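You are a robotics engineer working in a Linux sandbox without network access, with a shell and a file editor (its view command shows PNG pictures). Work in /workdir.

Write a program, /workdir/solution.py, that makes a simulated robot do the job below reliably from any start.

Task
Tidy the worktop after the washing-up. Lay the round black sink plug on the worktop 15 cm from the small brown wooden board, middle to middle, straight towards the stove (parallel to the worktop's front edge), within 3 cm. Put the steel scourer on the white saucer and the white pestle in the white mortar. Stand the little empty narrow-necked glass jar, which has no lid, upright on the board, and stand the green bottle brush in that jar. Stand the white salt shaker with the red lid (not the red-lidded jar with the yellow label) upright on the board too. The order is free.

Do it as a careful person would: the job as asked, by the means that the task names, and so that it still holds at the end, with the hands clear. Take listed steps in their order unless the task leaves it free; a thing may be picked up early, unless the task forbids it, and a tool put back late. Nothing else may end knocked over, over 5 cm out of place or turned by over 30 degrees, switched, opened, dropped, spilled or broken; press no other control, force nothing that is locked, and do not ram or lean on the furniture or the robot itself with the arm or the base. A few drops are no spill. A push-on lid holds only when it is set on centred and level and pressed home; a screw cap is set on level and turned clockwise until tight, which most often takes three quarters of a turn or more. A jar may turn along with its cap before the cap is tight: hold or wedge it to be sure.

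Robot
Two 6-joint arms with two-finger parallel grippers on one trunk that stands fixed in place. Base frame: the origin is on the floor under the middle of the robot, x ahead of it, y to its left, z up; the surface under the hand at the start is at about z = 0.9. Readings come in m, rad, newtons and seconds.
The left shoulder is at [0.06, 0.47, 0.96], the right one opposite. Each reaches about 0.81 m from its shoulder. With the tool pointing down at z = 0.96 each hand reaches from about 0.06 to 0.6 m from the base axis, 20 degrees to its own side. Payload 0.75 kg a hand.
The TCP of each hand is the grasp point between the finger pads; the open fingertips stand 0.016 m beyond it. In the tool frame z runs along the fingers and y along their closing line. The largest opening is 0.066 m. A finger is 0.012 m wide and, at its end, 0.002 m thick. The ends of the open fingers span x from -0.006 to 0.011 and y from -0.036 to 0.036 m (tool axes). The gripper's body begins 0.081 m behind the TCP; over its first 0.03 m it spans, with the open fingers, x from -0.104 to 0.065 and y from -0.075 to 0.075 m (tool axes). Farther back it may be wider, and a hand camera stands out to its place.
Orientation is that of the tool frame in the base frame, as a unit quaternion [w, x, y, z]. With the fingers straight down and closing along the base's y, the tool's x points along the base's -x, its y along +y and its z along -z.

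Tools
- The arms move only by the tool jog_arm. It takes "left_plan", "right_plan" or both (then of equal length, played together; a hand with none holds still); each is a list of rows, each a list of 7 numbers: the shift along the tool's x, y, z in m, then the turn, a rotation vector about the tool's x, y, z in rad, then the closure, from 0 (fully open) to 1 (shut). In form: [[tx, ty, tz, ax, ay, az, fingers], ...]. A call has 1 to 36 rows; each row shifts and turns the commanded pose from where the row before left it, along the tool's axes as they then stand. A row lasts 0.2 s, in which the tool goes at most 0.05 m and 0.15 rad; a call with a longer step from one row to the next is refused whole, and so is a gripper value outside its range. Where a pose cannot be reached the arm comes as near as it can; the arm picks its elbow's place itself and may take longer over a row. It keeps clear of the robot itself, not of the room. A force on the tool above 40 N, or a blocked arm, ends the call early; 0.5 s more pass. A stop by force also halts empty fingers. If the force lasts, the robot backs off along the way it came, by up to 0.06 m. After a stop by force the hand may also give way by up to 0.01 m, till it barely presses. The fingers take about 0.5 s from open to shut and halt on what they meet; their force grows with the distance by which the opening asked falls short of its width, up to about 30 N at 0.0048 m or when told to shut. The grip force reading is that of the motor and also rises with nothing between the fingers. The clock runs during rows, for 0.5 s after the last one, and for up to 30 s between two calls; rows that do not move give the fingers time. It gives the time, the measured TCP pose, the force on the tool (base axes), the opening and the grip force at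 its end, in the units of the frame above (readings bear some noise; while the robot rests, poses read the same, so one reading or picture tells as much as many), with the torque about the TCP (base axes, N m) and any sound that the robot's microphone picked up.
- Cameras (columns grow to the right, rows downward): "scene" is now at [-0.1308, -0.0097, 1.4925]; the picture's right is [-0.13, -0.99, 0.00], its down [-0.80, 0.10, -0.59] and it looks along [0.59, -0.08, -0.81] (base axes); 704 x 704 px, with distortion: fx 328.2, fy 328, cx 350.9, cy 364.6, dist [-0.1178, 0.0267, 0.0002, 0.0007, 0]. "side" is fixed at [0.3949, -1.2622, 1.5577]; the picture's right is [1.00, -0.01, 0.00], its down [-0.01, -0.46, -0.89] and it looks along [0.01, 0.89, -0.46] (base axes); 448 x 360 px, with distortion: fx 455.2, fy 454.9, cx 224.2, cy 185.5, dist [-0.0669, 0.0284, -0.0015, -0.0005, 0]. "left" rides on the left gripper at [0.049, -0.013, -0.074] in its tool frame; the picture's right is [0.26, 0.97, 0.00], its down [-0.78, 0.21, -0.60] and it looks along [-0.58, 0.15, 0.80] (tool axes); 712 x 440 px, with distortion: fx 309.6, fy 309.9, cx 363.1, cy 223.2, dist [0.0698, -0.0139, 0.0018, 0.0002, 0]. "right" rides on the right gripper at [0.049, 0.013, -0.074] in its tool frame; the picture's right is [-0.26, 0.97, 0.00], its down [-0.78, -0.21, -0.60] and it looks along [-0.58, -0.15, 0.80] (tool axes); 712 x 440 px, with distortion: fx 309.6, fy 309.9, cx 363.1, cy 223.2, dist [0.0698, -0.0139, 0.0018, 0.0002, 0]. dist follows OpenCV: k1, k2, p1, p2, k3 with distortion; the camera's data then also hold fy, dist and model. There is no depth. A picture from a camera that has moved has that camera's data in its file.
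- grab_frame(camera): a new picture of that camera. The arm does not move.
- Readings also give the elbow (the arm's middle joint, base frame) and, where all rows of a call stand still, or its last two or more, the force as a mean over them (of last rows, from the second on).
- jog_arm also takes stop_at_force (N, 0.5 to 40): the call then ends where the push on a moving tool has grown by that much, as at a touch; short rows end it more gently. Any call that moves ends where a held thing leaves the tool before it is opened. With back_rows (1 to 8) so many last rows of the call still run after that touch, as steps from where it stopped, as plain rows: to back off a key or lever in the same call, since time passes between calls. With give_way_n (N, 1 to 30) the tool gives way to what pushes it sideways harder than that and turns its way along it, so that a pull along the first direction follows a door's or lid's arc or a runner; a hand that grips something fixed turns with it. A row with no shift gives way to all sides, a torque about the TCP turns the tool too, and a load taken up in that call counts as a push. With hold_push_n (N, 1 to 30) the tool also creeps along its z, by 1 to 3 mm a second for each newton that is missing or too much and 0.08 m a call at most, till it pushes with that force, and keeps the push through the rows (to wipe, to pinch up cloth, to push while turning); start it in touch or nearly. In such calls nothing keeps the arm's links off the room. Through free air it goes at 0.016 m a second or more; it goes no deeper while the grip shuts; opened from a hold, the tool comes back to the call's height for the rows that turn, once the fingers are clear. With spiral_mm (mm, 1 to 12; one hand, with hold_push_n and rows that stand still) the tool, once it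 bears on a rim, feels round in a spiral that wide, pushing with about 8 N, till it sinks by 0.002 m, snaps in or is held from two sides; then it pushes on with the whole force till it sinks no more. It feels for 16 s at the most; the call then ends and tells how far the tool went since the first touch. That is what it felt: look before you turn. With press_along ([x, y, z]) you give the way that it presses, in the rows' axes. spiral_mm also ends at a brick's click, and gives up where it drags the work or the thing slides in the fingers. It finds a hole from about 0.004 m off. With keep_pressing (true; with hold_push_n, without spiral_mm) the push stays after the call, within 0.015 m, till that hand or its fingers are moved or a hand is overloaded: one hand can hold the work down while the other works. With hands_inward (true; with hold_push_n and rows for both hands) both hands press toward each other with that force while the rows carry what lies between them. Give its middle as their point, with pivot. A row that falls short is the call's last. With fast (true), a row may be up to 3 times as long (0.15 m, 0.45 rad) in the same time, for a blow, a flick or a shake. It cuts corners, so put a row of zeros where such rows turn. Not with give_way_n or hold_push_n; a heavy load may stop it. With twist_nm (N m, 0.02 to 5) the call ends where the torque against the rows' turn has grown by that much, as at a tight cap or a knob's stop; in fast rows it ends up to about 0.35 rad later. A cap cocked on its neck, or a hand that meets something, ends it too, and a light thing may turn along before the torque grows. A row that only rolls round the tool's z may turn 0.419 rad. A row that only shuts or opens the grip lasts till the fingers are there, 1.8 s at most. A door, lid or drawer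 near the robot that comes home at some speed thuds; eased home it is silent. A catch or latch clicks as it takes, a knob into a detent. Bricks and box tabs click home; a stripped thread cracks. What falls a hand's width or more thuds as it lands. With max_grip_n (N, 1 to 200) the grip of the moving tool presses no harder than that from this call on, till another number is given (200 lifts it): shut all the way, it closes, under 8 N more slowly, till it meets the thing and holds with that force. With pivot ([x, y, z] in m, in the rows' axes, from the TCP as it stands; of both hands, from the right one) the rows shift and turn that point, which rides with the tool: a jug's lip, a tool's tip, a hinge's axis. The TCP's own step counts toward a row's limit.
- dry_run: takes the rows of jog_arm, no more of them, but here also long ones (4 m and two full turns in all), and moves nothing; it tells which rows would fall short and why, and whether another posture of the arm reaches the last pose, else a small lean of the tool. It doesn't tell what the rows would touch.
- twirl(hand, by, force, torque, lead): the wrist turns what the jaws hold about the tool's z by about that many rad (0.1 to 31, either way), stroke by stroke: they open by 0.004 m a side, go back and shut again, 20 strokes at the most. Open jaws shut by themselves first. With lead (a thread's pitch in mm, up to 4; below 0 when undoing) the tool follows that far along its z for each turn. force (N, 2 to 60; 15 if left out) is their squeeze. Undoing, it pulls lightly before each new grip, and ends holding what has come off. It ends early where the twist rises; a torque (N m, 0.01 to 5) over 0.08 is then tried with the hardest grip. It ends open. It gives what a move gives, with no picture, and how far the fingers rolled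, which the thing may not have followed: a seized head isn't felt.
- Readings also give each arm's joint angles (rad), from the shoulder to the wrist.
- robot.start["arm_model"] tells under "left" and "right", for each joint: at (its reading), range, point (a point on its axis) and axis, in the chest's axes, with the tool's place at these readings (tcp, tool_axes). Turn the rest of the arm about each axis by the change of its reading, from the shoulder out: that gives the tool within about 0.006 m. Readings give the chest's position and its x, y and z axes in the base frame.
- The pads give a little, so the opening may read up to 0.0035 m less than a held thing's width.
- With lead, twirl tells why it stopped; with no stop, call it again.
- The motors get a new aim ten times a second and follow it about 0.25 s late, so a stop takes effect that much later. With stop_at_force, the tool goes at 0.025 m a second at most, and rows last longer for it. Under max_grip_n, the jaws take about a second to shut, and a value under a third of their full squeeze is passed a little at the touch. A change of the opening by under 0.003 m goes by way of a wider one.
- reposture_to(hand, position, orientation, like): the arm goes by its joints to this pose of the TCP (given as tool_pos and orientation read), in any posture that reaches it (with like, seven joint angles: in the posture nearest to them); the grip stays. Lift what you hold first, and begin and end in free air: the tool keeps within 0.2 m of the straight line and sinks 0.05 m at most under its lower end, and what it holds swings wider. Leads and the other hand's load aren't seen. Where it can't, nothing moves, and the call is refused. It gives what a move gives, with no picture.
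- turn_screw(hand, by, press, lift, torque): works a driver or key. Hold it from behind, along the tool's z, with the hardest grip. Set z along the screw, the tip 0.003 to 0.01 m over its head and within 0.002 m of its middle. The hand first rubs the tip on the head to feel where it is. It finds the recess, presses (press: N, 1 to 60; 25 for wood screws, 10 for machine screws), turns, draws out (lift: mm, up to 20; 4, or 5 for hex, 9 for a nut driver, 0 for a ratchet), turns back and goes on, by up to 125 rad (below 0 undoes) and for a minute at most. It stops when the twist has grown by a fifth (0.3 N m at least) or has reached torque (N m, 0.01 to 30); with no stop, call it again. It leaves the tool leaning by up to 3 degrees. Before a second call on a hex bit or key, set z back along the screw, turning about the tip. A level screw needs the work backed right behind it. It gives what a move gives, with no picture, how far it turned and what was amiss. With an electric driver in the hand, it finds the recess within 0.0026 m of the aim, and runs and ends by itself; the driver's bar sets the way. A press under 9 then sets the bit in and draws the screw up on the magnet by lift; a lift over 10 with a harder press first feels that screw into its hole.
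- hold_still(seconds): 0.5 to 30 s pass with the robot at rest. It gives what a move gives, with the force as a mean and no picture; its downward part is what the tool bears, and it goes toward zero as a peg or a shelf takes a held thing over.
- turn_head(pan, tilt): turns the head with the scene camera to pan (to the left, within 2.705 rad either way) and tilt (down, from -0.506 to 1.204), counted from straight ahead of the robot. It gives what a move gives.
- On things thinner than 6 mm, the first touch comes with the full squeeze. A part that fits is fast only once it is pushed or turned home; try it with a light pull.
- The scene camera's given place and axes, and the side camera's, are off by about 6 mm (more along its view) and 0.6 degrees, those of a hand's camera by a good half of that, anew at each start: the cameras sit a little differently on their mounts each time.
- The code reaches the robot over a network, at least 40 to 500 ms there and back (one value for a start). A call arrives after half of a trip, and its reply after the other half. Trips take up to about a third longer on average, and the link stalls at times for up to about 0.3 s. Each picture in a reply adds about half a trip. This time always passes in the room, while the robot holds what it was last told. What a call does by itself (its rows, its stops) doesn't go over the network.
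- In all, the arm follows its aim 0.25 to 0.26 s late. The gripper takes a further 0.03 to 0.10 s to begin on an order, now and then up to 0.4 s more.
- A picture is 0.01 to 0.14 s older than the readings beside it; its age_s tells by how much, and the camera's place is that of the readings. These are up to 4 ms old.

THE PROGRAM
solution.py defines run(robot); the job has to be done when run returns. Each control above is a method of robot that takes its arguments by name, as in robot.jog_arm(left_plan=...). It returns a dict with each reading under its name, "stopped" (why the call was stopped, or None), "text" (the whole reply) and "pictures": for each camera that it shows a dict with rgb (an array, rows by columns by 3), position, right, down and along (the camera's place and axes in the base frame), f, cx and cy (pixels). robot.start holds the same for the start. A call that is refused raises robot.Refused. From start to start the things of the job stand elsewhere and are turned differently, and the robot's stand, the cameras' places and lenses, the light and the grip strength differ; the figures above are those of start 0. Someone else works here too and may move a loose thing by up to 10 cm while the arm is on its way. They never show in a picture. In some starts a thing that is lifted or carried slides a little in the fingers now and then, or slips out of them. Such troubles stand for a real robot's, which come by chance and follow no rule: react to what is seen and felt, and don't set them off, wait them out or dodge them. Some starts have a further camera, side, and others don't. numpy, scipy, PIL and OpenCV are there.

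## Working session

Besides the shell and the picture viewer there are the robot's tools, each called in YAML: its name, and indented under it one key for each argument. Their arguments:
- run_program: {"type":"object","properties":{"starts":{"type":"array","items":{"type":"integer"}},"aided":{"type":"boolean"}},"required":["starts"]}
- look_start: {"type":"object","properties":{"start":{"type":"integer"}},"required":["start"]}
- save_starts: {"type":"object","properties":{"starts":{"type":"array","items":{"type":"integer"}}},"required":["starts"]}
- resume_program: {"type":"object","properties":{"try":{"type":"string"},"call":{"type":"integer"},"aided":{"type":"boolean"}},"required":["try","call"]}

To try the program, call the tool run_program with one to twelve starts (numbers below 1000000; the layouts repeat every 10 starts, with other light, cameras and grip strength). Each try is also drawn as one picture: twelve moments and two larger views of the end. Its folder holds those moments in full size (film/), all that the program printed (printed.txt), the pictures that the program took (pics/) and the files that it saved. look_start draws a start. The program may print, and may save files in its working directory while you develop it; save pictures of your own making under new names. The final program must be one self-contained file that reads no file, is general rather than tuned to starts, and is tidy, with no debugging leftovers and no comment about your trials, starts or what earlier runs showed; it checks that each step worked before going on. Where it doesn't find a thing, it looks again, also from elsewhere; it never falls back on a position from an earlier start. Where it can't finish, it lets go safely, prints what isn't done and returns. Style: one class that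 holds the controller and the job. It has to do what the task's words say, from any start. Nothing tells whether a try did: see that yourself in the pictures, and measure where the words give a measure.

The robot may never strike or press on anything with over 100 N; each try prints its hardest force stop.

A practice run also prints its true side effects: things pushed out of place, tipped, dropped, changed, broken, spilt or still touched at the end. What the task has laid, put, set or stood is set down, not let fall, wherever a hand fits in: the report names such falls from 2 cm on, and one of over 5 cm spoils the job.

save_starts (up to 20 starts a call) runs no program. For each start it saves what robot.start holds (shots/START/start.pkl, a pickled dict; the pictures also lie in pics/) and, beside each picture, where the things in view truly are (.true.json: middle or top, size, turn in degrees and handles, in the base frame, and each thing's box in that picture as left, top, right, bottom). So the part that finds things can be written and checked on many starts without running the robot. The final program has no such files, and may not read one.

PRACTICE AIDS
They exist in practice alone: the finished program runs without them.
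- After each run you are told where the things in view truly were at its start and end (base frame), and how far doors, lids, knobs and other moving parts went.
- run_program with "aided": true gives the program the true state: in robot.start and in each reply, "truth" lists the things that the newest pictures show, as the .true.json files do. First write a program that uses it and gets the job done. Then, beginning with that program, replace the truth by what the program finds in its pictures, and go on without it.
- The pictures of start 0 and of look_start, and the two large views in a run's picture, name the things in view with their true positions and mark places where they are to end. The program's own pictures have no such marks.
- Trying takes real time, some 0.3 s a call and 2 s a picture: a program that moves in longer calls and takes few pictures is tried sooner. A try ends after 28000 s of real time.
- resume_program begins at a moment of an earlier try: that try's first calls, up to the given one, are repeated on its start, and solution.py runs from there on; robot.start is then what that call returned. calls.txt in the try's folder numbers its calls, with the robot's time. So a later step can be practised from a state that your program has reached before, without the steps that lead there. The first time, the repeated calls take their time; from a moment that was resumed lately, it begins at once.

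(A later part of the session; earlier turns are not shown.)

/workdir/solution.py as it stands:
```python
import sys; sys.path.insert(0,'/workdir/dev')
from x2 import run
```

```bash
cd /workdir; cat src/c_wfind.py; cat dev/stub.py; cat dev/lg.sh; cat dev/sm.py
```

```text
    # ------------------------------------------------------------------ finding things

    def height_of(self, name):
        return 0.0 if name == "board" else self.PROFILES[name][-1][1]

    def as_row(self, name, thing):
        """A thing as six numbers: its middle and its axis (the board's long side)."""
        axis = thing.long_side if name == "board" else thing.axis
        return np.r_[thing.foot + axis * self.height_of(name) / 2, axis]

    def as_thing(self, name, row):
        axis = self.unit(row[3:])
        if name == "board":
            return Record(foot=row[:3], axis=self.UP, long_side=axis * (1 if axis[0] > 0 else -1))
        return Record(foot=row[:3] - axis * self.height_of(name) / 2, axis=axis)

    def share(self, view, image, name, rows):
        """The mean of one of the view's maps over the thing, for each row."""
        radius = 0.05 if name == "board" else 0.7 * np.max(self.PROFILES[name], axis=0)[0]
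        along = np.linspace(-0.45, 0.45, 6)[:, None] * self.height_of(name) * self.unit(rows[:, None, 3:])
        around = self.turn(self.UP, 2.1 * np.arange(6) + np.arange(6) // 3)[..., 0] * radius
        return self.sample(image, *self.project(view, rows[:, None, :3] + along + around)).mean(1)

    def pool(self, views, name, rows, scores):
        """The mean of scores over the views that show the rows; what few views show counts less."""
        if len(views) == 1:
            return scores[0]
        shares = np.clip([2 * self.share(view, view.free, name, rows) for view in views], 0.05, 1)
        return (0.08 + (shares * scores).sum(0)) / (0.4 + shares.sum(0))

    def rate(self, views, name, rows, blur):
        """Scores for rows, where the edges may be off by about blur m."""
        if len(rows) > 4000:
            parts = np.array_split(rows, len(rows) // 3000 + 1)
            return np.concatenate([self.rate(views, name, part, blur) for part in parts])
        axis = self.unit(rows[:, 3:])
        foot = rows[:, :3] - axis * self.height_of(name) / 2
        scores = []
        for view in views:
            level = np.digitize(blur * view.fx / np.linalg.norm(foot.mean(0) - view.position), (0.9, 2.8))
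            scores.append(self.match(view, name, foot, axis, level))
            if view.background:
                scores[-1] -= self.match(view.background, name, foot, axis, level).clip(0)
                scores[-1] *= np.minimum(2 * self.share(view, view.changed, name, rows), 1)
        return self.pool(views, name, rows, scores)

    def without(self, view, names, margin=0.002):
        """A copy of the view in which the parts that these things take up are left out of all matches."""
        view = Record(**{**vars(view), "free": view.free.copy()})
        for name in names:
            for foot, axis, radius, height in self.cylinders(name, self.things[name]):
                ring = self.turn(axis, np.arange(16) * np.pi / 8) @ self.unit(np.cross(axis, (0.3, 1, 0.1)))
                points = foot + (radius + margin) * ring + np.linspace(0, height, 6)[:, None, None] * axis
                self.cover(view, points.reshape(-1, 3))
        return view

    @staticmethod
    def against(view, earlier):
        """A copy of the view in which matches count only where, and as far as, it differs from an earlier one."""
        if not earlier:
            return view
        change = cv2.GaussianBlur(np.log((view.rgb + 20.0) / (earlier.rgb + 20.0)), (0, 0), 1.5)
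        change = np.linalg.norm(change - np.median(change, axis=(0, 1)), axis=2)
        changed = np.float32(np.maximum(np.clip(change / (np.median(change) + 1e-3) - 1.5, 0, 1), 1 - earlier.free))
        background = Record(**{**vars(earlier), "free": earlier.free * view.free})
        return Record(**{**vars(view), "background": background, "changed": changed})

    def polish(self, views, name, rows, spread, count):
        """Improves the most promising rows; gives them as things with their scores, the best first."""
        level = rows[:, 2].mean()

        def rating(trials, blur):
            off_level = ((trials[:, 2] - level) / spread[2]) ** 2 if spread[2] else 0.0
            return self.rate(views, name, trials, blur) * (1 - 0.02 * off_level)

        things = []
        for i in self.peaks(rating(rows, 0.004), rows * (1, 1, 1, 0.03, 0.03, 0.03), 0.012, count):
            row, score = self.climb(rating, rows[i], spread, (0.004, 0.002, 0.002, 0.001, 0.001, 0.0007, 0.0007), 90)
            things.append(self.as_thing(name, row))
            things[-1].score = score
        return sorted(things, key=lambda thing: -thing.score)

    def refit(self, views, name, thing, reach, depth=0.0, turning=0.0):
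        """The best match of a thing within reach of its place; its height and axis may be in doubt, too."""
        spread = np.array([reach, reach, depth, turning, turning, 0])
        draws = self.random.uniform(-1, 1, (int(100 + 6e5 * reach ** 2 + 3000 * turning), 6))
        rows = self.as_row(name, thing) + np.vstack([0 * draws[:1], draws, -draws]) * spread
        spread = np.minimum(spread, (0.003, 0.003, 1, 0.04, 0.04, 0))
        fits = self.polish(views, name, rows, spread, 1 + 3 * (reach > 0.012))
        return max(fits, key=lambda fit: fit.score * (1 - 0.1 * (np.linalg.norm(fit.foot - thing.foot) / reach) ** 2))

    def trust(self, name, thing):
        """A factor that lowers the score of a match at places where a close look did not bear it out."""
        return 0.8 ** sum(which == name and np.linalg.norm(place - thing.foot) < 0.025 for which, place in self.doubts)

    def support(self, views, name, thing):
        """How well the views bear a match out, when each may be off by a little."""
        fits = [self.refit([view], name, thing, 0.008) for view in views]
        scores = [[fit.score * max(1 - (np.linalg.norm(fit.foot - thing.foot) / 0.05) ** 2, 0)] for fit in fits]
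        return self.pool(views, name, self.as_row(name, thing)[None], scores)[0] * self.trust(name, thing)

    def ground(self, spots):
        """The spots put down on the worktop, or on the board where it lies."""
        board, spots = self.things.get("board"), spots * (1, 1, 0) + self.WORKTOP * self.UP
        if board:
            local = (spots - board.foot) @ np.array([board.long_side, np.cross(self.UP, board.long_side)]).T
            spots[..., 2] += self.BOARD[2] * (np.abs(local) < self.BOARD[:2] / 2).all(-1)
        return spots

    def search(self, views, name, lying=False):
        """The best match of a thing anywhere on the worktop between the sink and the kettle."""
        step = 0.012 if lying else self.SOUGHT[name][1]
        x, y = np.meshgrid(np.arange(0.015, 0.49, step) + self.front, np.arange(-0.62, 0.55, step))
        spots = np.c_[x.ravel(), y.ravel(), np.full(x.size, self.WORKTOP)]
        if "kettle" in self.things and name != "kettle":
            beside = spots - self.things["kettle"].foot
            spots = spots[((beside[:, 0] < -0.06) | (beside[:, 1] > 0.13)) & (beside[:, 1] < 0.9 - 0.07 * lying)]
        angles = np.arange(0, np.pi * (1 + lying), 0.13)
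        axes = np.c_[np.cos(angles), np.sin(angles), 0 * angles] if lying or name == "board" else self.UP[None]
        if name != "board":
            spots = self.ground(spots) + (self.GRIPS[name].width if lying else self.height_of(name)) / 2 * self.UP
        rows = np.c_[np.repeat(spots, len(axes), axis=0), np.tile(axes, (len(spots), 1))]
        turning = 0.04 * (len(axes) > 1)
        things = self.polish(views, name, rows, np.array([0.5 * step, 0.5 * step, 0, turning, turning, 0]), 6)
        for thing in things:
            thing.score = self.support(views, name, thing)
        return max(things, key=lambda thing: thing.score)

    def find_front_edge(self, view):
        """Measures where the white worktop meets its wooden front."""
        x, y = np.meshgrid(np.arange(0.14, 0.42, 0.001), np.arange(-0.6, 0.31, 0.015))
        pixels = self.project(view, np.stack([x, y, 0 * x + self.WORKTOP], -1))
        white = self.sample(view.maps["white"] - view.maps["brown"], *pixels)
        rise = cv2.filter2D(white, -1, np.repeat([[-0.125, 0.125]], 8, axis=1))
        edge, y = x[0, rise.argmax(1)][rise.max(1) > 0.8], y[rise.max(1) > 0.8, 0]
        if len(y) < 15:
            raise self.Setback("the worktop's front edge is not in view")
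        pairs = self.random.integers(len(y), size=(200, 2))
        slopes = np.diff(edge[pairs])[:, 0] / (np.diff(y[pairs])[:, 0] + 1e-9)
        misses = np.abs(edge - edge[pairs[:, :1]] - slopes[:, None] * (y - y[pairs[:, :1]]))
        close = misses[np.minimum(misses, 0.004).sum(1).argmin()] < 0.004
        slope, self.front = np.polyfit(y[close], edge[close], 1)
        self.along_edge = -self.unit(np.array([slope, 1.0, 0.0]))

    def fit_in_vessel(self, view, name):
        """The best match of the brush in the jar, or of the pestle that stands or leans in the mortar."""
        view = self.against(self.without(view, ["jar"] if name == "brush" else []), self.backdrops.get(name))
        standing = Record(foot=self.targets(name)[0][0], axis=self.UP)
        standing.score = self.refit([view], name, standing, 0.03, 0.004, 0.25 * (name == "brush")).score
        if name == "brush":
            return standing
        outward = self.turn(self.UP, self.random.uniform(0, 2 * np.pi, 3000))[..., 0]
        scatter = self.random.uniform(-0.01, 0.01, outward.shape) * (1, 1, 0)
        rows = np.c_[standing.foot + 0.042 * self.UP + 0.014 * outward + scatter, 1.6 * outward + self.UP]
        leaning = self.polish([view], name, rows, np.array([0.003, 0.003, 0.002, 0.06, 0.06, 0]), 3)[0]
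        leaning.foot = standing.foot
        return max(standing, leaning, key=lambda thing: thing.score)

    def recheck(self, view, name):
        """The match of a thing near its known place, or None if it is hidden."""
        thing = self.things[name]
        if name in self.IN_VESSELS and self.is_home(name):
            return self.fit_in_vessel(view, name)
        view = self.without(view, [other for other in self.things if other not in (name, *self.BASES)
                                   and (name in self.BASES or self.things[other].foot[0] < thing.foot[0])])
        if self.share(view, view.free, name, self.as_row(name, thing)[None])[0] < 0.3:
            return None
        reach = 0.11 if name == "board" else 0.02
        found = self.refit([view], name, thing, reach, turning=0.03 * (name == "board" or thing.axis[2] < 0.7))
        found.score *= self.trust(name, found) * (np.linalg.norm(found.foot - thing.foot) < reach + 0.012)
        return found

    def find_anew(self, views, name, unsure=()):
        """The best match of a thing among the other known things; the first view is the scene camera's.

        What matches just as well in a picture from when the thing was elsewhere does not count.
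        """
        matches = []
        if name in self.IN_VESSELS and name in self.backdrops and self.HOSTS[name] in self.things:
            matches.append(self.fit_in_vessel(views[0], name))
        others = [other for other in self.things if other not in (name, "board", *unsure)
                  and (other != "saucer" or name != "scourer")]
        views = [self.without(view, others, 0.002 if view is views[0] else 0.006) for view in views]
        views[0] = self.against(views[0], self.backdrops.get(name, self.background))
        matches.append(self.search(views, name, lying=name == "brush"))
        if name in self.disturbed and name in self.TALL and name != "brush":
            matches.append(self.search(views, name, lying=True))
            matches[-1].score *= 0.85
        return max(matches, key=lambda thing: thing.score)

    def take_stock(self, views):
        """Confirms each thing that no hand holds at its known place, or else finds it anew or forgets it."""
        held = [hand.load.name for hand in self.hands.values() if hand.load]
        unsure = {}
        for name in (name for name in self.SOUGHT if name not in held):
            known = self.things.get(name)
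            there = self.recheck(views[0], name) if known else Record(score=0.0)
            if known and there and there.score > max(self.SOUGHT[name][0], 0.75 * known.score):
                self.things[name] = there
            elif there:
                unsure[name] = there.score
        for name in list(unsure):
            least, score = self.SOUGHT[name][0], unsure.pop(name)
            found = self.find_anew(views, name, unsure)
            lost = name in self.disturbed and name not in self.things and len(views) == 1
            if found.score > max(0.5 * least if lost else least, 1.3 * score):
                self.things[name] = found
            elif score > 0.5 * least:
                self.things[name].score = score
            else:
                self.things.pop(name, None)

import sys; sys.path.insert(0,'/workdir/dev')
from aided import run
#!/bin/bash
# compact log
grep -v RECOVER $1/dev.txt | sed -E 's/ t=[0-9]+//; s/ MISSING \[\]//; s/ ket:[0-9.]+//; s/, /,/g' | cut -c1-${2:-200}
import sys,re,glob
# one line per pick: examine scores, last in-tool, width, put
for d in sys.argv[1:]:
    print(d); line=''
    for l in open(d+'/dev.txt'):
        l=l.rstrip(); w=l.split()
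        if len(w)<3: print('   ',l); continue
        if w[2]=='PICK':
            if line: print(line)
            line='  %s %s %s t%s c%s'%(w[0],w[3],w[4][0],w[6],w[8])
        elif ' examine ' in l:
            m=re.search(r'#(\d+) +examine \w+ (\S+) err (.*) in tool \[(.*)\]',l); e=m[3].replace(' ',''); line+=' |%s%s'%(m[2][1:],e)
            last=[round(float(x)) for x in m[4].split(',')]; line=re.sub(r' <.*?>','',line)+' <%s #%s>'%(str(last).replace(' ','')[1:-1],m[1])
        elif ' picked ' in l: m=re.search(r'width (\S+) truth .* (\S+) err',l); line+=' w%.0f/%s'%(1000*float(m[1]),m[2])
        elif w[2]=='PUT': line+=' PUT'+('' if w[4]=='True' else '(relay)')+' c'+w[6]
        elif w[2]=='steps': line+=' n%d,%d'%(l.split('F')[0].count(','),-min(eval(l.split('F')[1])))
        elif (' touch ' in l or ' placed ' in l) and 'None' not in l: m=re.search(r'truth \[.*?, .*?, (.*?)\] (\d+) err(.*)',l); line+=' z%.0f/%s'%(1000*float(m[1])-900,m[2])+m[3].replace(' ','')
        elif ' sight ' in l: line+=' s'
        elif w[2] in('SETBACK','SOUND','FAULT') or 'Error' in l: line+='\n      '+l[:170]
    print(line)
```

```bash
cd /workdir; cat dev/aided.py | head -150; cat dev/build.py; cp dev/stub.py solution.py; cd dev; timeout 500 python3 simplan.py 0 0 4 2>&1 | tail -30
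```

```text
import sys,pickle,time,traceback,copy,os; sys.path.insert(0,'/workdir/dev')
from geo import *; from truth import *; import build
B=build.load()
mm=lambda v:np.round(np.asarray(v)*1000,1).tolist()
class A(B.Tidier):
    """logs only"""
    def __init__(s,robot):
        s.log=[]; s.T={}; s.f=open('dev.txt','w'); s.tag='start'; s.n=0; s.note(robot.start); super().__init__(robot)
        s.log.append(('start',{k:v for k,v in robot.start.items() if k!='pictures'},None,dict(s.T),None))
    def say(s,*a): print('%d t=%.0f'%(s.n,s.reading['t']),*a,file=s.f,flush=True)
    def note(s,r):
        for t in r.get('truth') or []: s.T[t['name']]=t
    def call(s,c,**k):
        r=super().call(c,**k); s.n+=1; s.note(r)
        if r.get('stopped'): s.say('STOP',c,r['stopped'])
        snd=[l for l in r['text'].split('\n') if 'sound' in l.lower() or 'thud' in l.lower()]
        if snd: s.say('SOUND',snd)
        return r
    def state(s): return copy.deepcopy({k:v for k,v in vars(s).items() if k in('things','front','along_edge','scene_offset','hands','doubts','disturbed','failures','background_','prepared')})
    def grab(s,cam):
        c=super().grab(cam); d={k:v for k,v in c.items() if k!='rgb'}; d['png']=cv2.imencode('.png',c['rgb'])[1]; d['camera']=cam; d['call']=s.n
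        tag=[f.name for f in traceback.extract_stack() if f.name in('prepare','calibrate','survey','examine','check_place','sight_brush','verify','inspect_load','extra')][-1]
        s.log.append((tag+' '+s.tag,d,{k:v for k,v in s.reading.items() if k not in('text','pictures','truth')},dict(s.T),s.state())); return c
    def err(s,n,thing):
        t=s.T.get(NAMES.get(n))
        if not t: return ''
        return np.round((thing.foot+thing.axis*t['size'][2]/2-t['centre'])*1000).astype(int).tolist()
    def stock(s): return ' '.join('%s%s:%.2f%s'%(n[:3],'*'*bool(n in s.ORDER and s.is_home(n)),getattr(t,'score',0),str(s.err(n,t)[:2]).replace(' ','')) for n,t in s.things.items())+' MISSING %s'%[n for n in s.SOUGHT if n not in s.things]
    def take_stock(s,v):
        super().take_stock(v); s.say('#%d stock'%(len(s.log)-1),len(v),s.stock())
    def prepare(s):
        super().prepare(); s.say('offset',mm(s.scene_offset),[(mm(h.mount),np.degrees(h.wrist_errors).round(1).tolist()) for h in s.hands.values()])
    def examine(s,hand,name,reach):
        try: super().examine(hand,name,reach)
        finally:
            th=s.things[name]; p,R=s.pose(hand); g=th.foot+s.GRIPS[name].height*th.axis
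            s.say('#%d  examine'%(len(s.log)-1),name,'%.2f'%getattr(th,'score',0),'err',s.err(name,th),'in tool',mm(R.T@(g-p)))
    def pick(s,hand,name,grasp):
        s.tag=name; s.say('PICK',name,hand.side,'tilt %.2f cost %.1f'%(grasp.tilt,grasp.cost),mm(s.things[name].foot)); super().pick(hand,name,grasp); s.extra(hand,'picked')
    def extra(s,hand,w):
        s.grab(hand.side); t=s.T.get(NAMES[s.tag],{}); s.say('#%d  '%(len(s.log)-1),w,'width',s.width(hand),'truth',t.get('centre'),t.get('tilt'),'err',s.err(s.tag,s.held(hand)) if hand.load else '')
    def put(s,hand,place):
        s.say('PUT',hand.load.name,place.final,'cost %.1f'%place.cost,mm(place.foot)); super().put(hand,place); s.extra(hand,'placed')
    def let_go(s,hand):
        s.extra(hand,'touch'); super().let_go(hand)
    def touch_down(s,hand,d,*most):
        P=[s.pose(hand)[0]@d]; F=[s.reading[hand.side+'_force']@d]; old=s.shift
        def sh(*a,**k): old(*a,**k); P.append(s.pose(hand)[0]@d); F.append(s.reading[hand.side+'_force']@d)
        s.shift=sh
        try: return super().touch_down(hand,d,*most)
        finally: del s.shift; s.say('   steps',mm(np.diff(P)),'F',np.round(F).astype(int).tolist())
    def sight_brush(s,hand,helper,*r):
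        super().sight_brush(hand,helper,*r); b=s.held(hand); j=s.things['jar']; t=s.T.get('bottle brush')
        s.say('#%d  sight'%(len(s.log)-1),'tip-mouth',mm(b.foot-j.foot-[0,0,.092]),'axis',b.axis.round(3),'mid-jar',mm(b.foot+.095*b.axis-j.foot),*(('true',mm(np.array(t['centre'])-s.T['bottle brush jar']['centre']+[0,0,.046]),t['tilt']) if t else ()))
    def recover(s):
        s.say('RECOVER'); super().recover()
def run(robot):
    a=A(robot); init=a.Setback.__init__
    def loud(e,m): a.say('SETBACK',m); init(e,m)
    a.Setback.__init__=loud
    try: a.work()
    except Exception: a.say(traceback.format_exc()); print('CRASH')
    finally: a.say('END cpu %.0f'%time.process_time()); pickle.dump(a.log,open('log.pkl','wb'))

class Faulty(A):
    """practice only: drops loads and falsifies remembered places, to exercise the recovery"""
    def __init__(s,robot,seed):
        s.rng=np.random.default_rng(seed); r=s.rng; kind=seed//1000
        s.drop=set(r.choice(s.ORDER,3,replace=False)) if kind%2 else set()
        s.move=set(r.choice(s.ORDER,4,replace=False)) if not kind%2 else set()
        s.movehost=set(r.choice(s.ORDER,3,replace=False)) if not kind%2 else set()
        if kind==3: s.drop={'jar','shaker','brush'}
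        s.carry=None; super().__init__(robot); s.say('FAULTS',s.drop,s.move,s.movehost)
    def falsify(s,n):
        th=s.things[n]
        for _ in range(300):
            a=s.rng.uniform(0,6.28); m=s.rng.uniform(.03,.1)*np.array([np.cos(a),np.sin(a),0]); f=th.foot+m
            r=.075 if n=='board' else np.max(s.PROFILES[n],axis=0)[0]
            P=f+(np.linspace(0,.19,8)[:,None]*th.axis if n=='brush' else 0*m[None])+.005*UP
            if s.gap_to_things(P[None],r,[n]+['board']*(n=='jar'))[0]>.005 and s.front+r<P[:,0].min() and P[:,0].max()<s.front+.44-r:
                th.foot=f; s.say('FAULT belief of',n,mm(m)); return True
    def next_plan(s,names):
        p=super().next_plan(names)
        if p is None: return p
        return s.spoil(p) or p
    def spoil(s,p):
        n=p.name; host=s.HOSTS.get(n,'board'); k=None
        if n in s.move: s.move.discard(n); k=n
        elif n in s.movehost and not any(s.is_home(o) for o in s.ORDER if o!='plug' and s.HOSTS.get(o,'board')==host): s.movehost.discard(n); k=host
        if k:
            was=s.things[k].foot
            if s.falsify(k):
                q=super().plan_for(n)
                if q: return q
                s.things[k].foot=was
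    def plan_for(s,n):
        p=super().plan_for(n); s.movehost.discard('brush')
        return (s.spoil(p) or p) if p and n=='brush' else p
    def put(s,hand,place):
        if hand.load.name in s.drop: s.drop.discard(hand.load.name); s.carry=s.rng.uniform(.05,1)
        super().put(hand,place)
    def play(s,hand,poses,speed,**o):
        if s.carry is None or not hand.load: return super().play(hand,poses,speed,**o)
        k=max(1,int(s.carry*len(poses))); s.carry=None; super().play(hand,poses[:k],speed,**o)
        s.say('FAULT drop',hand.load.name,mm(s.held(hand).foot)); s.set_fingers(hand,.066); s.set_fingers(hand,0); raise s.Setback('let fall for practice')
def run(robot):
    seed=int(os.getcwd().split('start')[-1].split('_')[0]); a=Faulty(robot,seed) if 1000<=seed<10000 else A(robot); init=a.Setback.__init__
    def loud(e,m): a.say('SETBACK',m); init(e,m)
    a.Setback.__init__=loud
    try: a.work()
    except Exception: a.say(traceback.format_exc()); print('CRASH')
    finally: a.say('END cpu %.0f'%time.process_time()); pickle.dump(a.log,open('log.pkl','wb'))
import glob,sys,types
def text(): return ''.join(open(f).read() for f in sorted(glob.glob('/workdir/src/*.py')))
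def load():
    m=types.ModuleType('built'); exec(compile(text(),'built.py','exec'),m.__dict__); return m
if __name__=='__main__': open(sys.argv[1],'w').write(text())
0  el0.60  scoL0+0 pluR0+0 pesR2>0 pesL0+0 shaR0+0 jarR0+0 bruR1+1~ | 9s 
1  el0.67  scoL0+0 pluR0+0 pesL0+0 shaL0+0 jarL0+0 bruR1+1~ | 7s 
2  el0.77  scoL0+0 pluR0+0 pesL0+0 jarL0+0 shaL1+1 bruR1+1~ | 7s 
3  el0.54  scoL0+0 pluL0+0 pesL0+0 jarL0+0 shaL3+1 bruR1+1~ | 7s 
```

run_program:
  starts: [500,502,504,505,507,508,510,514]
  aided: true

```text
start 500: the program ran to its end; ended at 538 s after 338 calls; force stops 0; side effects: none; picture: runs/022_start500/film.png
truly, at the start (base frame, m): sink plug middle [0.306, 0.024, 0.912], turned -10.0 degrees; worktop beside the sink top [0.39, -0.07, 0.9], turned -90.0 degrees; steel scourer middle [0.462, -0.029, 0.915], turned 158.0 degrees; saucer middle [0.361, 0.176, 0.91], turned -157.0 degrees; pestle middle [0.594, -0.138, 0.962], turned -110.0 degrees; mortar middle [0.567, 0.239, 0.933], turned 128.0 degrees; bottle brush jar middle [0.645, -0.201, 0.946], turned -115.0 degrees; small wooden board middle [0.398, -0.204, 0.906], turned -90.0 degrees; bottle brush middle [0.339, -0.44, 0.907], turned 0.0 degrees; soap bottle top [0.645, -0.201, 0.905], turned -115.0 degrees; salt shaker middle [0.595, -0.079, 0.956], turned -88.0 degrees; kettle lid middle [0.475, -0.539, 1.143], turned to -0.0 degrees (shut 0.0, open 82.0); salt shaker lid middle [0.595, -0.079, 1.004], turned -88.0 degrees; electric kettle middle [0.457, -0.562, 1.036], turned -128.0 degrees; pint glass middle [0.505, 0.575, 0.804], turned -90.0 degrees; kettle base middle [0.478, -0.535, 0.911], turned -128.0 degrees
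truly, at the end (base frame, m): sink plug middle [0.401, -0.352, 0.912], turned -54.0 degrees; worktop beside the sink top [0.39, -0.07, 0.9], turned -90.0 degrees; steel scourer middle [0.356, 0.187, 0.92], turned 165.0 degrees; saucer middle [0.364, 0.181, 0.91], turned -156.0 degrees; pestle middle [0.553, 0.244, 0.954], turned -110.0 degrees; mortar middle [0.567, 0.239, 0.933], turned 128.0 degrees; bottle brush jar middle [0.355, -0.2, 0.958], turned -99.0 degrees; small wooden board middle [0.397, -0.204, 0.906], turned -90.0 degrees; bottle brush middle [0.352, -0.194, 1.011], turned 118.0 degrees; soap bottle top [0.355, -0.2, 0.917], turned -99.0 degrees; salt shaker middle [0.439, -0.209, 0.968], turned -89.0 degrees; kettle lid middle [0.475, -0.539, 1.143], turned to -0.0 degrees (shut 0.0, open 82.0); electric kettle middle [0.457, -0.562, 1.036], turned -128.0 degrees; kettle switch middle [0.408, -0.624, 0.938], turned to -0.0 degrees (shut 0.0, open 14.0); salt shaker lid middle [0.439, -0.209, 1.016], turned -89.0 degrees; kettle base middle [0.478, -0.535, 0.911], turned -128.0 degrees
truly, parts that move: kettle lid turns from 0 (shut) to 82 (open) degrees: -0 at the start, -0 to -0 on the way, -0 at the end; kettle switch turns from 0 (shut) to 14 (open) degrees: -0 at the start, -0 to -0 on the way, -0 at the end
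The worktop is tidy.

start 502: the program ran to its end; ended at 372 s after 297 calls; force stops 0; side effects: none; picture: runs/022_start502/film.png
truly, at the start (base frame, m): sink plug middle [0.269, 0.161, 0.912], turned 92.0 degrees; worktop beside the sink top [0.39, 0.03, 0.9], turned -90.0 degrees; steel scourer middle [0.442, 0.136, 0.915], turned 43.0 degrees; saucer middle [0.358, 0.355, 0.91], turned 169.0 degrees; pestle middle [0.521, 0.162, 0.962], turned 147.0 degrees; mortar middle [0.563, 0.303, 0.933], turned -83.0 degrees; bottle brush jar middle [0.515, 0.027, 0.946], turned 152.0 degrees; small wooden board middle [0.337, -0.038, 0.906], turned -90.0 degrees; bottle brush middle [0.339, -0.34, 0.907], turned 0.0 degrees; soap bottle top [0.515, 0.027, 0.905], turned 152.0 degrees; salt shaker middle [0.63, 0.014, 0.956], turned -105.0 degrees; kettle lid middle [0.475, -0.439, 1.143], turned to -0.0 degrees (shut 0.0, open 82.0); salt shaker lid middle [0.63, 0.014, 1.004], turned -105.0 degrees; electric kettle middle [0.457, -0.462, 1.036], turned -128.0 degrees
truly, at the end (base frame, m): sink plug middle [0.34, -0.187, 0.912], turned 64.0 degrees; worktop beside the sink top [0.39, 0.03, 0.9], turned -90.0 degrees; steel scourer middle [0.342, 0.361, 0.92], turned 62.0 degrees; saucer middle [0.356, 0.355, 0.91], turned 167.0 degrees; pestle middle [0.565, 0.298, 0.974], turned 162.0 degrees; mortar middle [0.563, 0.303, 0.933], turned -83.0 degrees; bottle brush jar middle [0.294, -0.056, 0.958], turned 126.0 degrees; small wooden board middle [0.337, -0.038, 0.906], turned -90.0 degrees; bottle brush middle [0.291, -0.061, 1.012], turned 139.0 degrees; soap bottle top [0.294, -0.056, 0.917], turned 126.0 degrees;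 salt shaker middle [0.37, -0.026, 0.968], turned -135.0 degrees; kettle lid middle [0.475, -0.439, 1.143], turned to -0.0 degrees (shut 0.0, open 82.0); electric kettle middle [0.457, -0.462, 1.036], turned -128.0 degrees; kettle switch middle [0.408, -0.524, 0.938], turned to -0.0 degrees (shut 0.0, open 14.0); big saucepan lid middle [0.398, -0.624, 0.926], turned 91.0 degrees; kettle base middle [0.478, -0.435, 0.911], turned -128.0 degrees
truly, parts that move: kettle lid turns from 0 (shut) to 82 (open) degrees: -0 at the start, -0 to -0 on the way, -0 at the end; kettle switch turns from 0 (shut) to 14 (open) degrees: -0 at the start, -0 to -0 on the way, -0 at the end; toaster cancel button slides from 0 (shut) to 4 (open) mm: -0 at the start, -0 to -0 on the way, -0 at the end
The worktop is tidy.

start 504: the program ran to its end; ended at 373 s after 310 calls; force stops 0; side effects: none; picture: runs/022_start504/film.png
truly, at the start (base frame, m): sink plug middle [0.38, -0.033, 0.912], turned 0.0 degrees; worktop beside the sink top [0.44, -0.12, 0.9], turned -90.0 degrees; steel scourer middle [0.478, 0.049, 0.915], turned -89.0 degrees; saucer middle [0.378, 0.175, 0.91], turned -86.0 degrees; pestle middle [0.467, -0.076, 0.962], turned -168.0 degrees; mortar middle [0.665, 0.226, 0.933], turned -38.0 degrees; bottle brush jar middle [0.598, -0.124, 0.946], turned -78.0 degrees; small wooden board middle [0.413, -0.184, 0.906], turned -90.0 degrees; bottle brush middle [0.389, -0.49, 0.907], turned 0.0 degrees; soap bottle top [0.598, -0.124, 0.905], turned -78.0 degrees; salt shaker middle [0.681, -0.103, 0.956], turned -120.0 degrees; salt shaker lid middle [0.681, -0.103, 1.004], turned -120.0 degrees
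truly, at the end (base frame, m): sink plug middle [0.408, -0.318, 0.912], turned -30.0 degrees; worktop beside the sink top [0.44, -0.12, 0.9], turned -90.0 degrees; steel scourer middle [0.36, 0.199, 0.92], turned -82.0 degrees; saucer middle [0.373, 0.183, 0.91], turned -86.0 degrees; pestle middle [0.669, 0.225, 0.974], turned -133.0 degrees; mortar middle [0.665, 0.226, 0.933], turned -38.0 degrees; bottle brush jar middle [0.368, -0.162, 0.958], turned -65.0 degrees; small wooden board middle [0.414, -0.183, 0.906], turned -90.0 degrees; bottle brush middle [0.373, -0.16, 1.012], turned 127.0 degrees; soap bottle top [0.368, -0.162, 0.917], turned -65.0 degrees; salt shaker middle [0.451, -0.182, 0.968], turned -67.0 degrees; kettle lid middle [0.525, -0.589, 1.143], turned to -0.0 degrees (shut 0.0, open 82.0); electric kettle middle [0.507, -0.612, 1.036], turned -128.0 degrees; kettle switch middle [0.458, -0.674, 0.938], turned to -0.0 degrees (shut 0.0, open 14.0); salt shaker lid middle [0.451, -0.182, 1.016], turned -67.0 degrees; kettle base middle [0.528, -0.585, 0.911], turned -128.0 degrees
truly, parts that move: kettle lid turns from 0 (shut) to 82 (open) degrees: -0 at the start, -0 to -0 on the way, -0 at the end; kettle switch turns from 0 (shut) to 14 (open) degrees: -0 at the start, -0 to -0 on the way, -0 at the end
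Setback: the shaker is not where it was.
The worktop is tidy.

start 505: the program ran to its end; ended at 436 s after 313 calls; force stops 0; side effects: none; picture: runs/022_start505/film.png
truly, at the start (base frame, m): sink plug middle [0.358, 0.172, 0.912], turned -125.0 degrees; worktop beside the sink top [0.44, 0.13, 0.9], turned -90.0 degrees; steel scourer middle [0.472, 0.19, 0.915], turned -79.0 degrees; saucer middle [0.392, 0.378, 0.91], turned -148.0 degrees; pestle middle [0.569, 0.135, 0.962], turned 132.0 degrees; mortar middle [0.669, 0.415, 0.933], turned 172.0 degrees; bottle brush jar middle [0.596, 0.251, 0.946], turned -91.0 degrees; small wooden board middle [0.422, 0.051, 0.906], turned -90.0 degrees; bottle brush middle [0.389, -0.24, 0.907], turned 0.0 degrees; soap bottle top [0.596, 0.251, 0.905], turned -91.0 degrees; salt shaker middle [0.691, 0.139, 0.956], turned -23.0 degrees; kettle lid middle [0.525, -0.339, 1.143], turned to -0.0 degrees (shut 0.0, open 82.0); big saucepan lid middle [0.448, -0.524, 0.926], turned 91.0 degrees; kettle switch middle [0.458, -0.424, 0.938], turned to -0.0 degrees (shut 0.0, open 14.0); electric kettle middle [0.507, -0.362, 1.036], turned -128.0 degrees; kettle base middle [0.528, -0.335, 0.911], turned -128.0 degrees
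truly, at the end (base frame, m): sink plug middle [0.426, -0.102, 0.912], turned -138.0 degrees; worktop beside the sink top [0.44, 0.13, 0.9], turned -90.0 degrees; steel scourer middle [0.373, 0.371, 0.92], turned -67.0 degrees; saucer middle [0.388, 0.376, 0.91], turned -151.0 degrees; pestle middle [0.654, 0.416, 0.954], turned -176.0 degrees; mortar middle [0.669, 0.415, 0.933], turned 172.0 degrees; bottle brush jar middle [0.385, 0.048, 0.958], turned -156.0 degrees; small wooden board middle [0.422, 0.051, 0.906], turned -90.0 degrees; bottle brush middle [0.384, 0.042, 1.012], turned 135.0 degrees; soap bottle top [0.385, 0.048, 0.917], turned -156.0 degrees; salt shaker middle [0.473, 0.05, 0.968], turned -41.0 degrees; kettle lid middle [0.525, -0.339, 1.143], turned to -0.0 degrees (shut 0.0, open 82.0); big saucepan lid middle [0.448, -0.524, 0.926], turned 91.0 degrees; kettle switch middle [0.458, -0.424, 0.938], turned to -0.0 degrees (shut 0.0, open 14.0); electric kettle middle [0.507, -0.362, 1.036], turned -128.0 degrees; kettle base middle [0.528, -0.335, 0.911], turned -128.0 degrees
truly, parts that move: kettle lid turns from 0 (shut) to 82 (open) degrees: -0 at the start, -0 to -0 on the way, -0 at the end; kettle switch turns from 0 (shut) to 14 (open) degrees: -0 at the start, -0 to -0 on the way, -0 at the end
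The worktop is tidy.

start 507: the program ran to its end; ended at 387 s after 312 calls; force stops 0; side effects: none; picture: runs/022_start507/film.png
truly, at the start (base frame, m): sink plug middle [0.37, 0.2, 0.912], turned -90.0 degrees; worktop beside the sink top [0.44, 0.13, 0.9], turned -90.0 degrees; steel scourer middle [0.482, 0.201, 0.915], turned 94.0 degrees; saucer middle [0.368, 0.423, 0.91], turned -164.0 degrees; pestle middle [0.577, 0.13, 0.962], turned -65.0 degrees; mortar middle [0.615, 0.322, 0.933], turned 57.0 degrees; bottle brush jar middle [0.541, -0.019, 0.946], turned -86.0 degrees; small wooden board middle [0.404, 0.04, 0.906], turned -90.0 degrees; bottle brush middle [0.389, -0.24, 0.907], turned 0.0 degrees; soap bottle top [0.541, -0.019, 0.905], turned -86.0 degrees; salt shaker middle [0.696, 0.149, 0.956], turned 89.0 degrees; kettle lid middle [0.525, -0.339, 1.143], turned to -0.0 degrees (shut 0.0, open 82.0); big saucepan lid middle [0.448, -0.524, 0.926], turned 91.0 degrees; kettle switch middle [0.458, -0.424, 0.938], turned to -0.0 degrees (shut 0.0, open 14.0); electric kettle middle [0.507, -0.362, 1.036], turned -128.0 degrees; kettle base middle [0.528, -0.335, 0.911], turned -128.0 degrees
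truly, at the end (base frame, m): sink plug middle [0.411, -0.101, 0.912], turned -120.0 degrees; worktop beside the sink top [0.44, 0.13, 0.9], turned -90.0 degrees; steel scourer middle [0.366, 0.425, 0.92], turned 126.0 degrees; saucer middle [0.365, 0.426, 0.91], turned -162.0 degrees; pestle middle [0.637, 0.317, 0.957], turned 128.0 degrees; mortar middle [0.615, 0.322, 0.933], turned 57.0 degrees; bottle brush jar middle [0.364, 0.052, 0.958], turned -86.0 degrees; small wooden board middle [0.403, 0.038, 0.906], turned -90.0 degrees; bottle brush middle [0.36, 0.056, 1.012], turned 138.0 degrees; soap bottle top [0.364, 0.052, 0.917], turned -86.0 degrees; salt shaker middle [0.44, 0.051, 0.968], turned 69.0 degrees; kettle lid middle [0.525, -0.339, 1.143], turned to -0.0 degrees (shut 0.0, open 82.0); big saucepan lid middle [0.448, -0.524, 0.926], turned 91.0 degrees; kettle switch middle [0.458, -0.424, 0.938], turned to -0.0 degrees (shut 0.0, open 14.0); electric kettle middle [0.507, -0.362, 1.036], turned -128.0 degrees; kettle base middle [0.528, -0.335, 0.911], turned -128.0 degrees
truly, parts that move: kettle lid turns from 0 (shut) to 82 (open) degrees: -0 at the start, -0 to -0 on the way, -0 at the end; kettle switch turns from 0 (shut) to 14 (open) degrees: -0 at the start, -0 to -0 on the way, -0 at the end
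Setback: the left arm did not arrive (stopped in row 1 (left hand): the held thing left the tool; the commanded pose is now the measured one).
The worktop is tidy.

start 508: the program ran to its end; ended at 438 s after 310 calls; force stops 0; side effects: none; picture: runs/022_start508/film.png
truly, at the start (base frame, m): sink plug middle [0.329, 0.078, 0.912], turned 178.0 degrees; worktop beside the sink top [0.39, 0.03, 0.9], turned -90.0 degrees; steel scourer middle [0.512, 0.144, 0.915], turned -97.0 degrees; saucer middle [0.359, 0.291, 0.91], turned -23.0 degrees; pestle middle [0.432, 0.024, 0.962], turned 174.0 degrees; mortar middle [0.648, 0.34, 0.933], turned -100.0 degrees; bottle brush jar middle [0.534, -0.042, 0.946], turned 135.0 degrees; small wooden board middle [0.406, -0.098, 0.906], turned -90.0 degrees; bottle brush middle [0.339, -0.34, 0.907], turned 0.0 degrees; soap bottle top [0.534, -0.042, 0.905], turned 135.0 degrees; salt shaker middle [0.652, 0.122, 0.956], turned 43.0 degrees; kettle lid middle [0.475, -0.439, 1.143], turned to -0.0 degrees (shut 0.0, open 82.0); salt shaker lid middle [0.652, 0.122, 1.004], turned 43.0 degrees; electric kettle middle [0.457, -0.462, 1.036], turned -128.0 degrees
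truly, at the end (base frame, m): sink plug middle [0.405, -0.247, 0.912], turned 148.0 degrees; worktop beside the sink top [0.39, 0.03, 0.9], turned -90.0 degrees; steel scourer middle [0.347, 0.299, 0.92], turned -85.0 degrees; saucer middle [0.355, 0.297, 0.91], turned -21.0 degrees; pestle middle [0.658, 0.338, 0.974], turned -147.0 degrees; mortar middle [0.648, 0.34, 0.933], turned -101.0 degrees; bottle brush jar middle [0.361, -0.094, 0.958], turned 120.0 degrees; small wooden board middle [0.406, -0.098, 0.906], turned -90.0 degrees; bottle brush middle [0.358, -0.092, 1.012], turned 131.0 degrees; soap bottle top [0.361, -0.094, 0.917], turned 120.0 degrees; salt shaker middle [0.446, -0.115, 0.968], turned 16.0 degrees; kettle lid middle [0.475, -0.439, 1.143], turned to -0.0 degrees (shut 0.0, open 82.0); electric kettle middle [0.457, -0.462, 1.036], turned -128.0 degrees; kettle switch middle [0.408, -0.524, 0.938], turned to -0.0 degrees (shut 0.0, open 14.0); big saucepan lid middle [0.398, -0.624, 0.926], turned 91.0 degrees; kettle base middle [0.478, -0.435, 0.911], turned -128.0 degrees
truly, parts that move: kettle lid turns from 0 (shut) to 82 (open) degrees: -0 at the start, -0 to -0 on the way, -0 at the end; kettle switch turns from 0 (shut) to 14 (open) degrees: -0 at the start, -0 to -0 on the way, -0 at the end
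The worktop is tidy.

start 510: the program ran to its end; ended at 432 s after 351 calls; force stops 0; side effects: none; picture: runs/022_start510/film.png
truly, at the start (base frame, m): sink plug middle [0.306, 0.024, 0.912], turned -10.0 degrees; worktop beside the sink top [0.39, -0.07, 0.9], turned -90.0 degrees; steel scourer middle [0.462, -0.029, 0.915], turned 158.0 degrees; saucer middle [0.361, 0.176, 0.91], turned -157.0 degrees; pestle middle [0.594, -0.138, 0.962], turned -110.0 degrees; mortar middle [0.567, 0.239, 0.933], turned 128.0 degrees; bottle brush jar middle [0.645, -0.201, 0.946], turned -115.0 degrees; small wooden board middle [0.398, -0.204, 0.906], turned -90.0 degrees; bottle brush middle [0.339, -0.44, 0.907], turned 0.0 degrees; soap bottle top [0.645, -0.201, 0.905], turned -115.0 degrees; salt shaker middle [0.595, -0.079, 0.956], turned -88.0 degrees; salt shaker lid middle [0.595, -0.079, 1.004], turned -88.0 degrees; kettle lid middle [0.475, -0.539, 1.143], turned to -0.0 degrees (shut 0.0, open 82.0); pint glass middle [0.505, 0.575, 0.804], turned -90.0 degrees; electric kettle middle [0.457, -0.562, 1.036], turned -128.0 degrees; garlic jar lid middle [0.713, -0.087, 1.014], turned -92.0 degrees
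truly, at the end (base frame, m): sink plug middle [0.4, -0.352, 0.912], turned -55.0 degrees; worktop beside the sink top [0.39, -0.07, 0.9], turned -90.0 degrees; steel scourer middle [0.346, 0.19, 0.92], turned 162.0 degrees; saucer middle [0.359, 0.178, 0.91], turned -157.0 degrees; pestle middle [0.554, 0.243, 0.954], turned -111.0 degrees; mortar middle [0.567, 0.239, 0.933], turned 128.0 degrees; bottle brush jar middle [0.36, -0.204, 0.958], turned -100.0 degrees; small wooden board middle [0.399, -0.202, 0.906], turned -90.0 degrees; bottle brush middle [0.355, -0.206, 1.012], turned 117.0 degrees; soap bottle top [0.36, -0.204, 0.917], turned -100.0 degrees; salt shaker middle [0.444, -0.204, 0.968], turned -90.0 degrees; kettle lid middle [0.475, -0.539, 1.143], turned to -0.0 degrees (shut 0.0, open 82.0); electric kettle middle [0.457, -0.562, 1.036], turned -128.0 degrees; kettle switch middle [0.408, -0.624, 0.938], turned to -0.0 degrees (shut 0.0, open 14.0); salt shaker lid middle [0.444, -0.204, 1.016], turned -90.0 degrees; kettle base middle [0.478, -0.535, 0.911], turned -128.0 degrees
truly, parts that move: kettle lid turns from 0 (shut) to 82 (open) degrees: -0 at the start, -0 to -0 on the way, -0 at the end; kettle switch turns from 0 (shut) to 14 (open) degrees: -0 at the start, -0 to -0 on the way, -0 at the end
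Setback: the shaker is not where it was.
The worktop is tidy.

start 514: the program ran to its end; ended at 457 s after 304 calls; force stops 0; side effects: none; picture: runs/022_start514/film.png
truly, at the start (base frame, m): sink plug middle [0.38, -0.033, 0.912], turned 0.0 degrees; worktop beside the sink top [0.44, -0.12, 0.9], turned -90.0 degrees; steel scourer middle [0.478, 0.049, 0.915], turned -89.0 degrees; saucer middle [0.378, 0.175, 0.91], turned -86.0 degrees; pestle middle [0.467, -0.076, 0.962], turned -168.0 degrees; mortar middle [0.665, 0.226, 0.933], turned -38.0 degrees; bottle brush jar middle [0.598, -0.124, 0.946], turned -78.0 degrees; small wooden board middle [0.413, -0.184, 0.906], turned -90.0 degrees; bottle brush middle [0.389, -0.49, 0.907], turned 0.0 degrees; soap bottle top [0.598, -0.124, 0.905], turned -78.0 degrees; salt shaker middle [0.681, -0.103, 0.956], turned -120.0 degrees; salt shaker lid middle [0.681, -0.103, 1.004], turned -120.0 degrees; pint glass middle [0.555, 0.525, 0.804], turned -90.0 degrees
truly, at the end (base frame, m): sink plug middle [0.417, -0.328, 0.912], turned -33.0 degrees; worktop beside the sink top [0.44, -0.12, 0.9], turned -90.0 degrees; steel scourer middle [0.366, 0.183, 0.92], turned -87.0 degrees; saucer middle [0.373, 0.179, 0.91], turned -87.0 degrees; pestle middle [0.674, 0.22, 0.974], turned -136.0 degrees; mortar middle [0.665, 0.226, 0.933], turned -38.0 degrees; bottle brush jar middle [0.372, -0.164, 0.958], turned -65.0 degrees; small wooden board middle [0.413, -0.184, 0.906], turned -90.0 degrees; bottle brush middle [0.368, -0.16, 1.012], turned 127.0 degrees; soap bottle top [0.372, -0.164, 0.917], turned -65.0 degrees; salt shaker middle [0.455, -0.203, 0.968],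 turned -71.0 degrees; kettle lid middle [0.525, -0.589, 1.143], turned to -0.0 degrees (shut 0.0, open 82.0); electric kettle middle [0.507, -0.612, 1.036], turned -128.0 degrees; kettle switch middle [0.458, -0.674, 0.938], turned to -0.0 degrees (shut 0.0, open 14.0); salt shaker lid middle [0.455, -0.203, 1.016], turned -71.0 degrees; kettle base middle [0.528, -0.585, 0.911], turned -128.0 degrees
truly, parts that move: kettle lid turns from 0 (shut) to 82 (open) degrees: -0 at the start, -0 to -0 on the way, -0 at the end; kettle switch turns from 0 (shut) to 14 (open) degrees: -0 at the start, -0 to -0 on the way, -0 at the end
The worktop is tidy.
```

```bash
cd /workdir; python3 dev/sm.py runs/022_start504 runs/022_start507 runs/022_start510; grep -h -E "offset" runs/022_*/dev.txt | cut -c1-200
```

```text
runs/022_start504
  20 scourer l t0.30 c0.0 |.88[2,2,0] |.84[4,0,0] |.76[5,-1,0] <-3,-1,16 #12> n9,23 w56/10 PUT c0.0 n11,23 z20/5[12,-7,-1] z20/7
  70 plug r t0.40 c0.2 |.75[1,9,0] |.74[3,6,0] |.64[3,4,1] <2,-2,15 #20> w11/3 PUT c0.0 n10,24 z12/1[4,5,-2] z12/0
  111 pestle l t0.90 c0.1 |.78[7,9,0] |.68[6,12,3] |.61[6,11,5] <-2,0,-5 #28> w14/1 PUT c0.0 n11,15 z75/4[6,15,4] z74/0
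  147 jar r t0.70 c0.1 |.33[8,9,0] |.35[11,9,1] |.29[8,7,2] <2,0,-7 #36> w40/1 PUT c0.0 n10,17 z58/0[8,7,1] z58/0
  186 shaker r t1.00 c0.7
      189 t=231 SETBACK the shaker is not where it was |nf[9,13,0] <23,2,116 #42>
  193 shaker r t1.00 c0.7 |.35[10,8,0] |.49[9,6,1] |.35[8,7,4] <-2,2,-7 #46> w43/1 PUT c1.6 n10,19 z68/0[12,12,13] z68/0
  235 brush r t1.85 c1.3 |.34[1,29,-3] |.36[-1,19,-3] |.31[0,20,-3] <0,-4,22 #54> n6,28 w8/89 PUT c1.3 s s s s n7,9 n13,18 z112/2[9,6,-1] z112/7
runs/022_start507
  20 scourer l t0.30 c0.0 |.92[1,1,0] |.91[2,2,0] |.81[0,3,0] <2,0,17 #12> n8,21 w60/13 PUT c0.0 n10,24 z20/10[2,-1,-2] z20/10
  66 plug l t0.70 c0.4 |.83[5,1,-1] |.76[6,-1,-1] |.53[5,-1,0] <1,1,15 #20> w11/1 PUT c0.4 n12,14 z12/0[3,3,1] z12/0
  104 pestle l t0.80 c0.0 |.72[12,0,0] |.74[11,1,3] |.65[7,2,5] <1,0,-8 #28> w18/51 PUT c0.1
      119 t=151 SETBACK the left arm did not arrive (stopped in row 1 (left hand): the held thing left the tool; the commanded pose is now the measured one)
  121 pestle l t1.00 c0.8 |.07[13,3,-4] |.91[12,4,-2] |.80[12,4,-1] <-3,-3,8 #33> w18/93 PUT c0.3 n11,10 z75/5[22,12,4] z57/54
  163 shaker l t0.90 c0.7 |.56[13,2,1] |.52[15,1,0] |.38[14,1,0] <0,-1,-5 #41> w43/1 PUT c0.0 n11,13 z68/0[14,0,0] z68/0
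  202 jar r t0.70 c0.3 |.69[7,0,-1] |.60[5,-1,0] |.44[4,-2,-1] <2,1,-4 #49> w41/14 PUT c0.1 n12,20 z59/2[7,-4,16] z58/0
  243 brush r t1.85 c1.7 |.46[14,-8,-3] |.54[10,-11,-3] |.53[10,-12,-3] <0,-3,26 #57> n3,24 w8/88 PUT c1.3 s s s s n6,7 n13,10 z112/1[7,-3,-1] z112/5
runs/022_start510
  20 scourer l t0.50 c0.2 |.91[0,2,0] |.82[2,-1,0] |.51[-1,2,0] <3,0,15 #12> n18,21 w53/11 PUT c0.0 n14,21 z20/10[14,-10,-3] z20/10
  81 plug r t0.30 c0.0 |.81[1,3,0] |.82[0,3,0] |.67[0,3,1] <-2,1,10 #20> w10/1 PUT c0.0 n9,26 z12/0[5,-2,1] z12/0
  120 pestle r t0.70 c1.5 |.83[8,1,-1] |.76[8,1,2] |.66[7,-1,3] <2,0,-7 #28> w19/1 PUT(relay) c0.0 n9,14 z62/1[0,5,10] z62/0
  155 pestle l t0.80 c0.0 |.77[-3,-1,-1] |.70[-4,-2,-1] |.66[-6,1,1] <1,-1,-7 #35> w16/0 PUT c0.1 n12,14 z74/0[-3,0,2] z54/58
  194 shaker r t0.80 c0.1
      197 t=248 SETBACK the shaker is not where it was |nf[6,0,0] <20,0,119 #41>
  201 shaker r t0.80 c0.2 |.37[5,0,2] |.62[6,1,1] |.52[6,2,2] <1,1,-5 #45> w43/2 PUT c0.0 n12,13 z68/0[4,3,2] z68/0
  239 jar r t0.70 c0.1 |.63[8,-1,0] |.53[15,3,-1] |.63[6,-1,2] <7,0,-13 #53> w40/0 PUT c0.0 n10,19 z58/0[2,1,2] z58/0
  278 brush r t1.85 c1.5 |.50[13,-9,-3] |.46[13,-8,-3] |.44[13,-8,-3] <0,-3,24 #61> n4,25 w8/89 PUT c1.3 s s s s n6,10 n14,20 z112/3[6,-4,-3] z112/8
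13 t=28 offset [0.6, 9.2, 0.0] [([3.4, 1.1, -6.4], [-0.5, -2.9, -1.0]), ([-2.1, -0.3, 2.5], [2.6, 2.4, 5.2])]
13 t=26 offset [-11.0, -15.3, 0.0] [([-0.7, -4.2, 0.1], [-0.1, 0.9, -0.2]), ([-1.1, -1.2, -2.0], [0.7, 0.4, 0.9])]
13 t=26 offset [-9.2, 3.3, 0.0] [([-0.5, 1.3, -0.6], [3.6, -1.4, 1.7]), ([-5.7, -1.7, 7.6], [-0.8, -1.7, 1.7])]
13 t=25 offset [4.3, 0.1, 0.0] [([-7.2, 2.7, 3.7], [0.1, 0.3, 5.2]), ([1.8, -0.6, -4.4], [-0.5, 1.1, -1.4])]
13 t=23 offset [7.3, -16.2, 0.0] [([-3.8, 3.7, 5.2], [0.5, -0.9, 3.0]), ([-1.1, -2.5, 2.2], [1.3, -2.7, 1.0])]
13 t=28 offset [-13.6, -8.5, 0.0] [([5.9, 2.0, -4.3], [-0.1, 2.8, -0.1]), ([-2.6, -2.1, 2.3], [-2.8, -1.2, -3.6])]
13 t=24 offset [6.3, -3.5, 0.0] [([-1.9, 1.0, 1.2], [-1.3, -2.4, -0.7]), ([1.5, -0.9, -1.4], [2.6, 2.7, 4.9])]
13 t=28 offset [-9.0, -2.7, 0.0] [([-0.6, -0.2, -3.4], [3.2, -1.1, 2.4]), ([2.5, 1.0, 0.6], [-2.6, -1.1, 2.0])]
```

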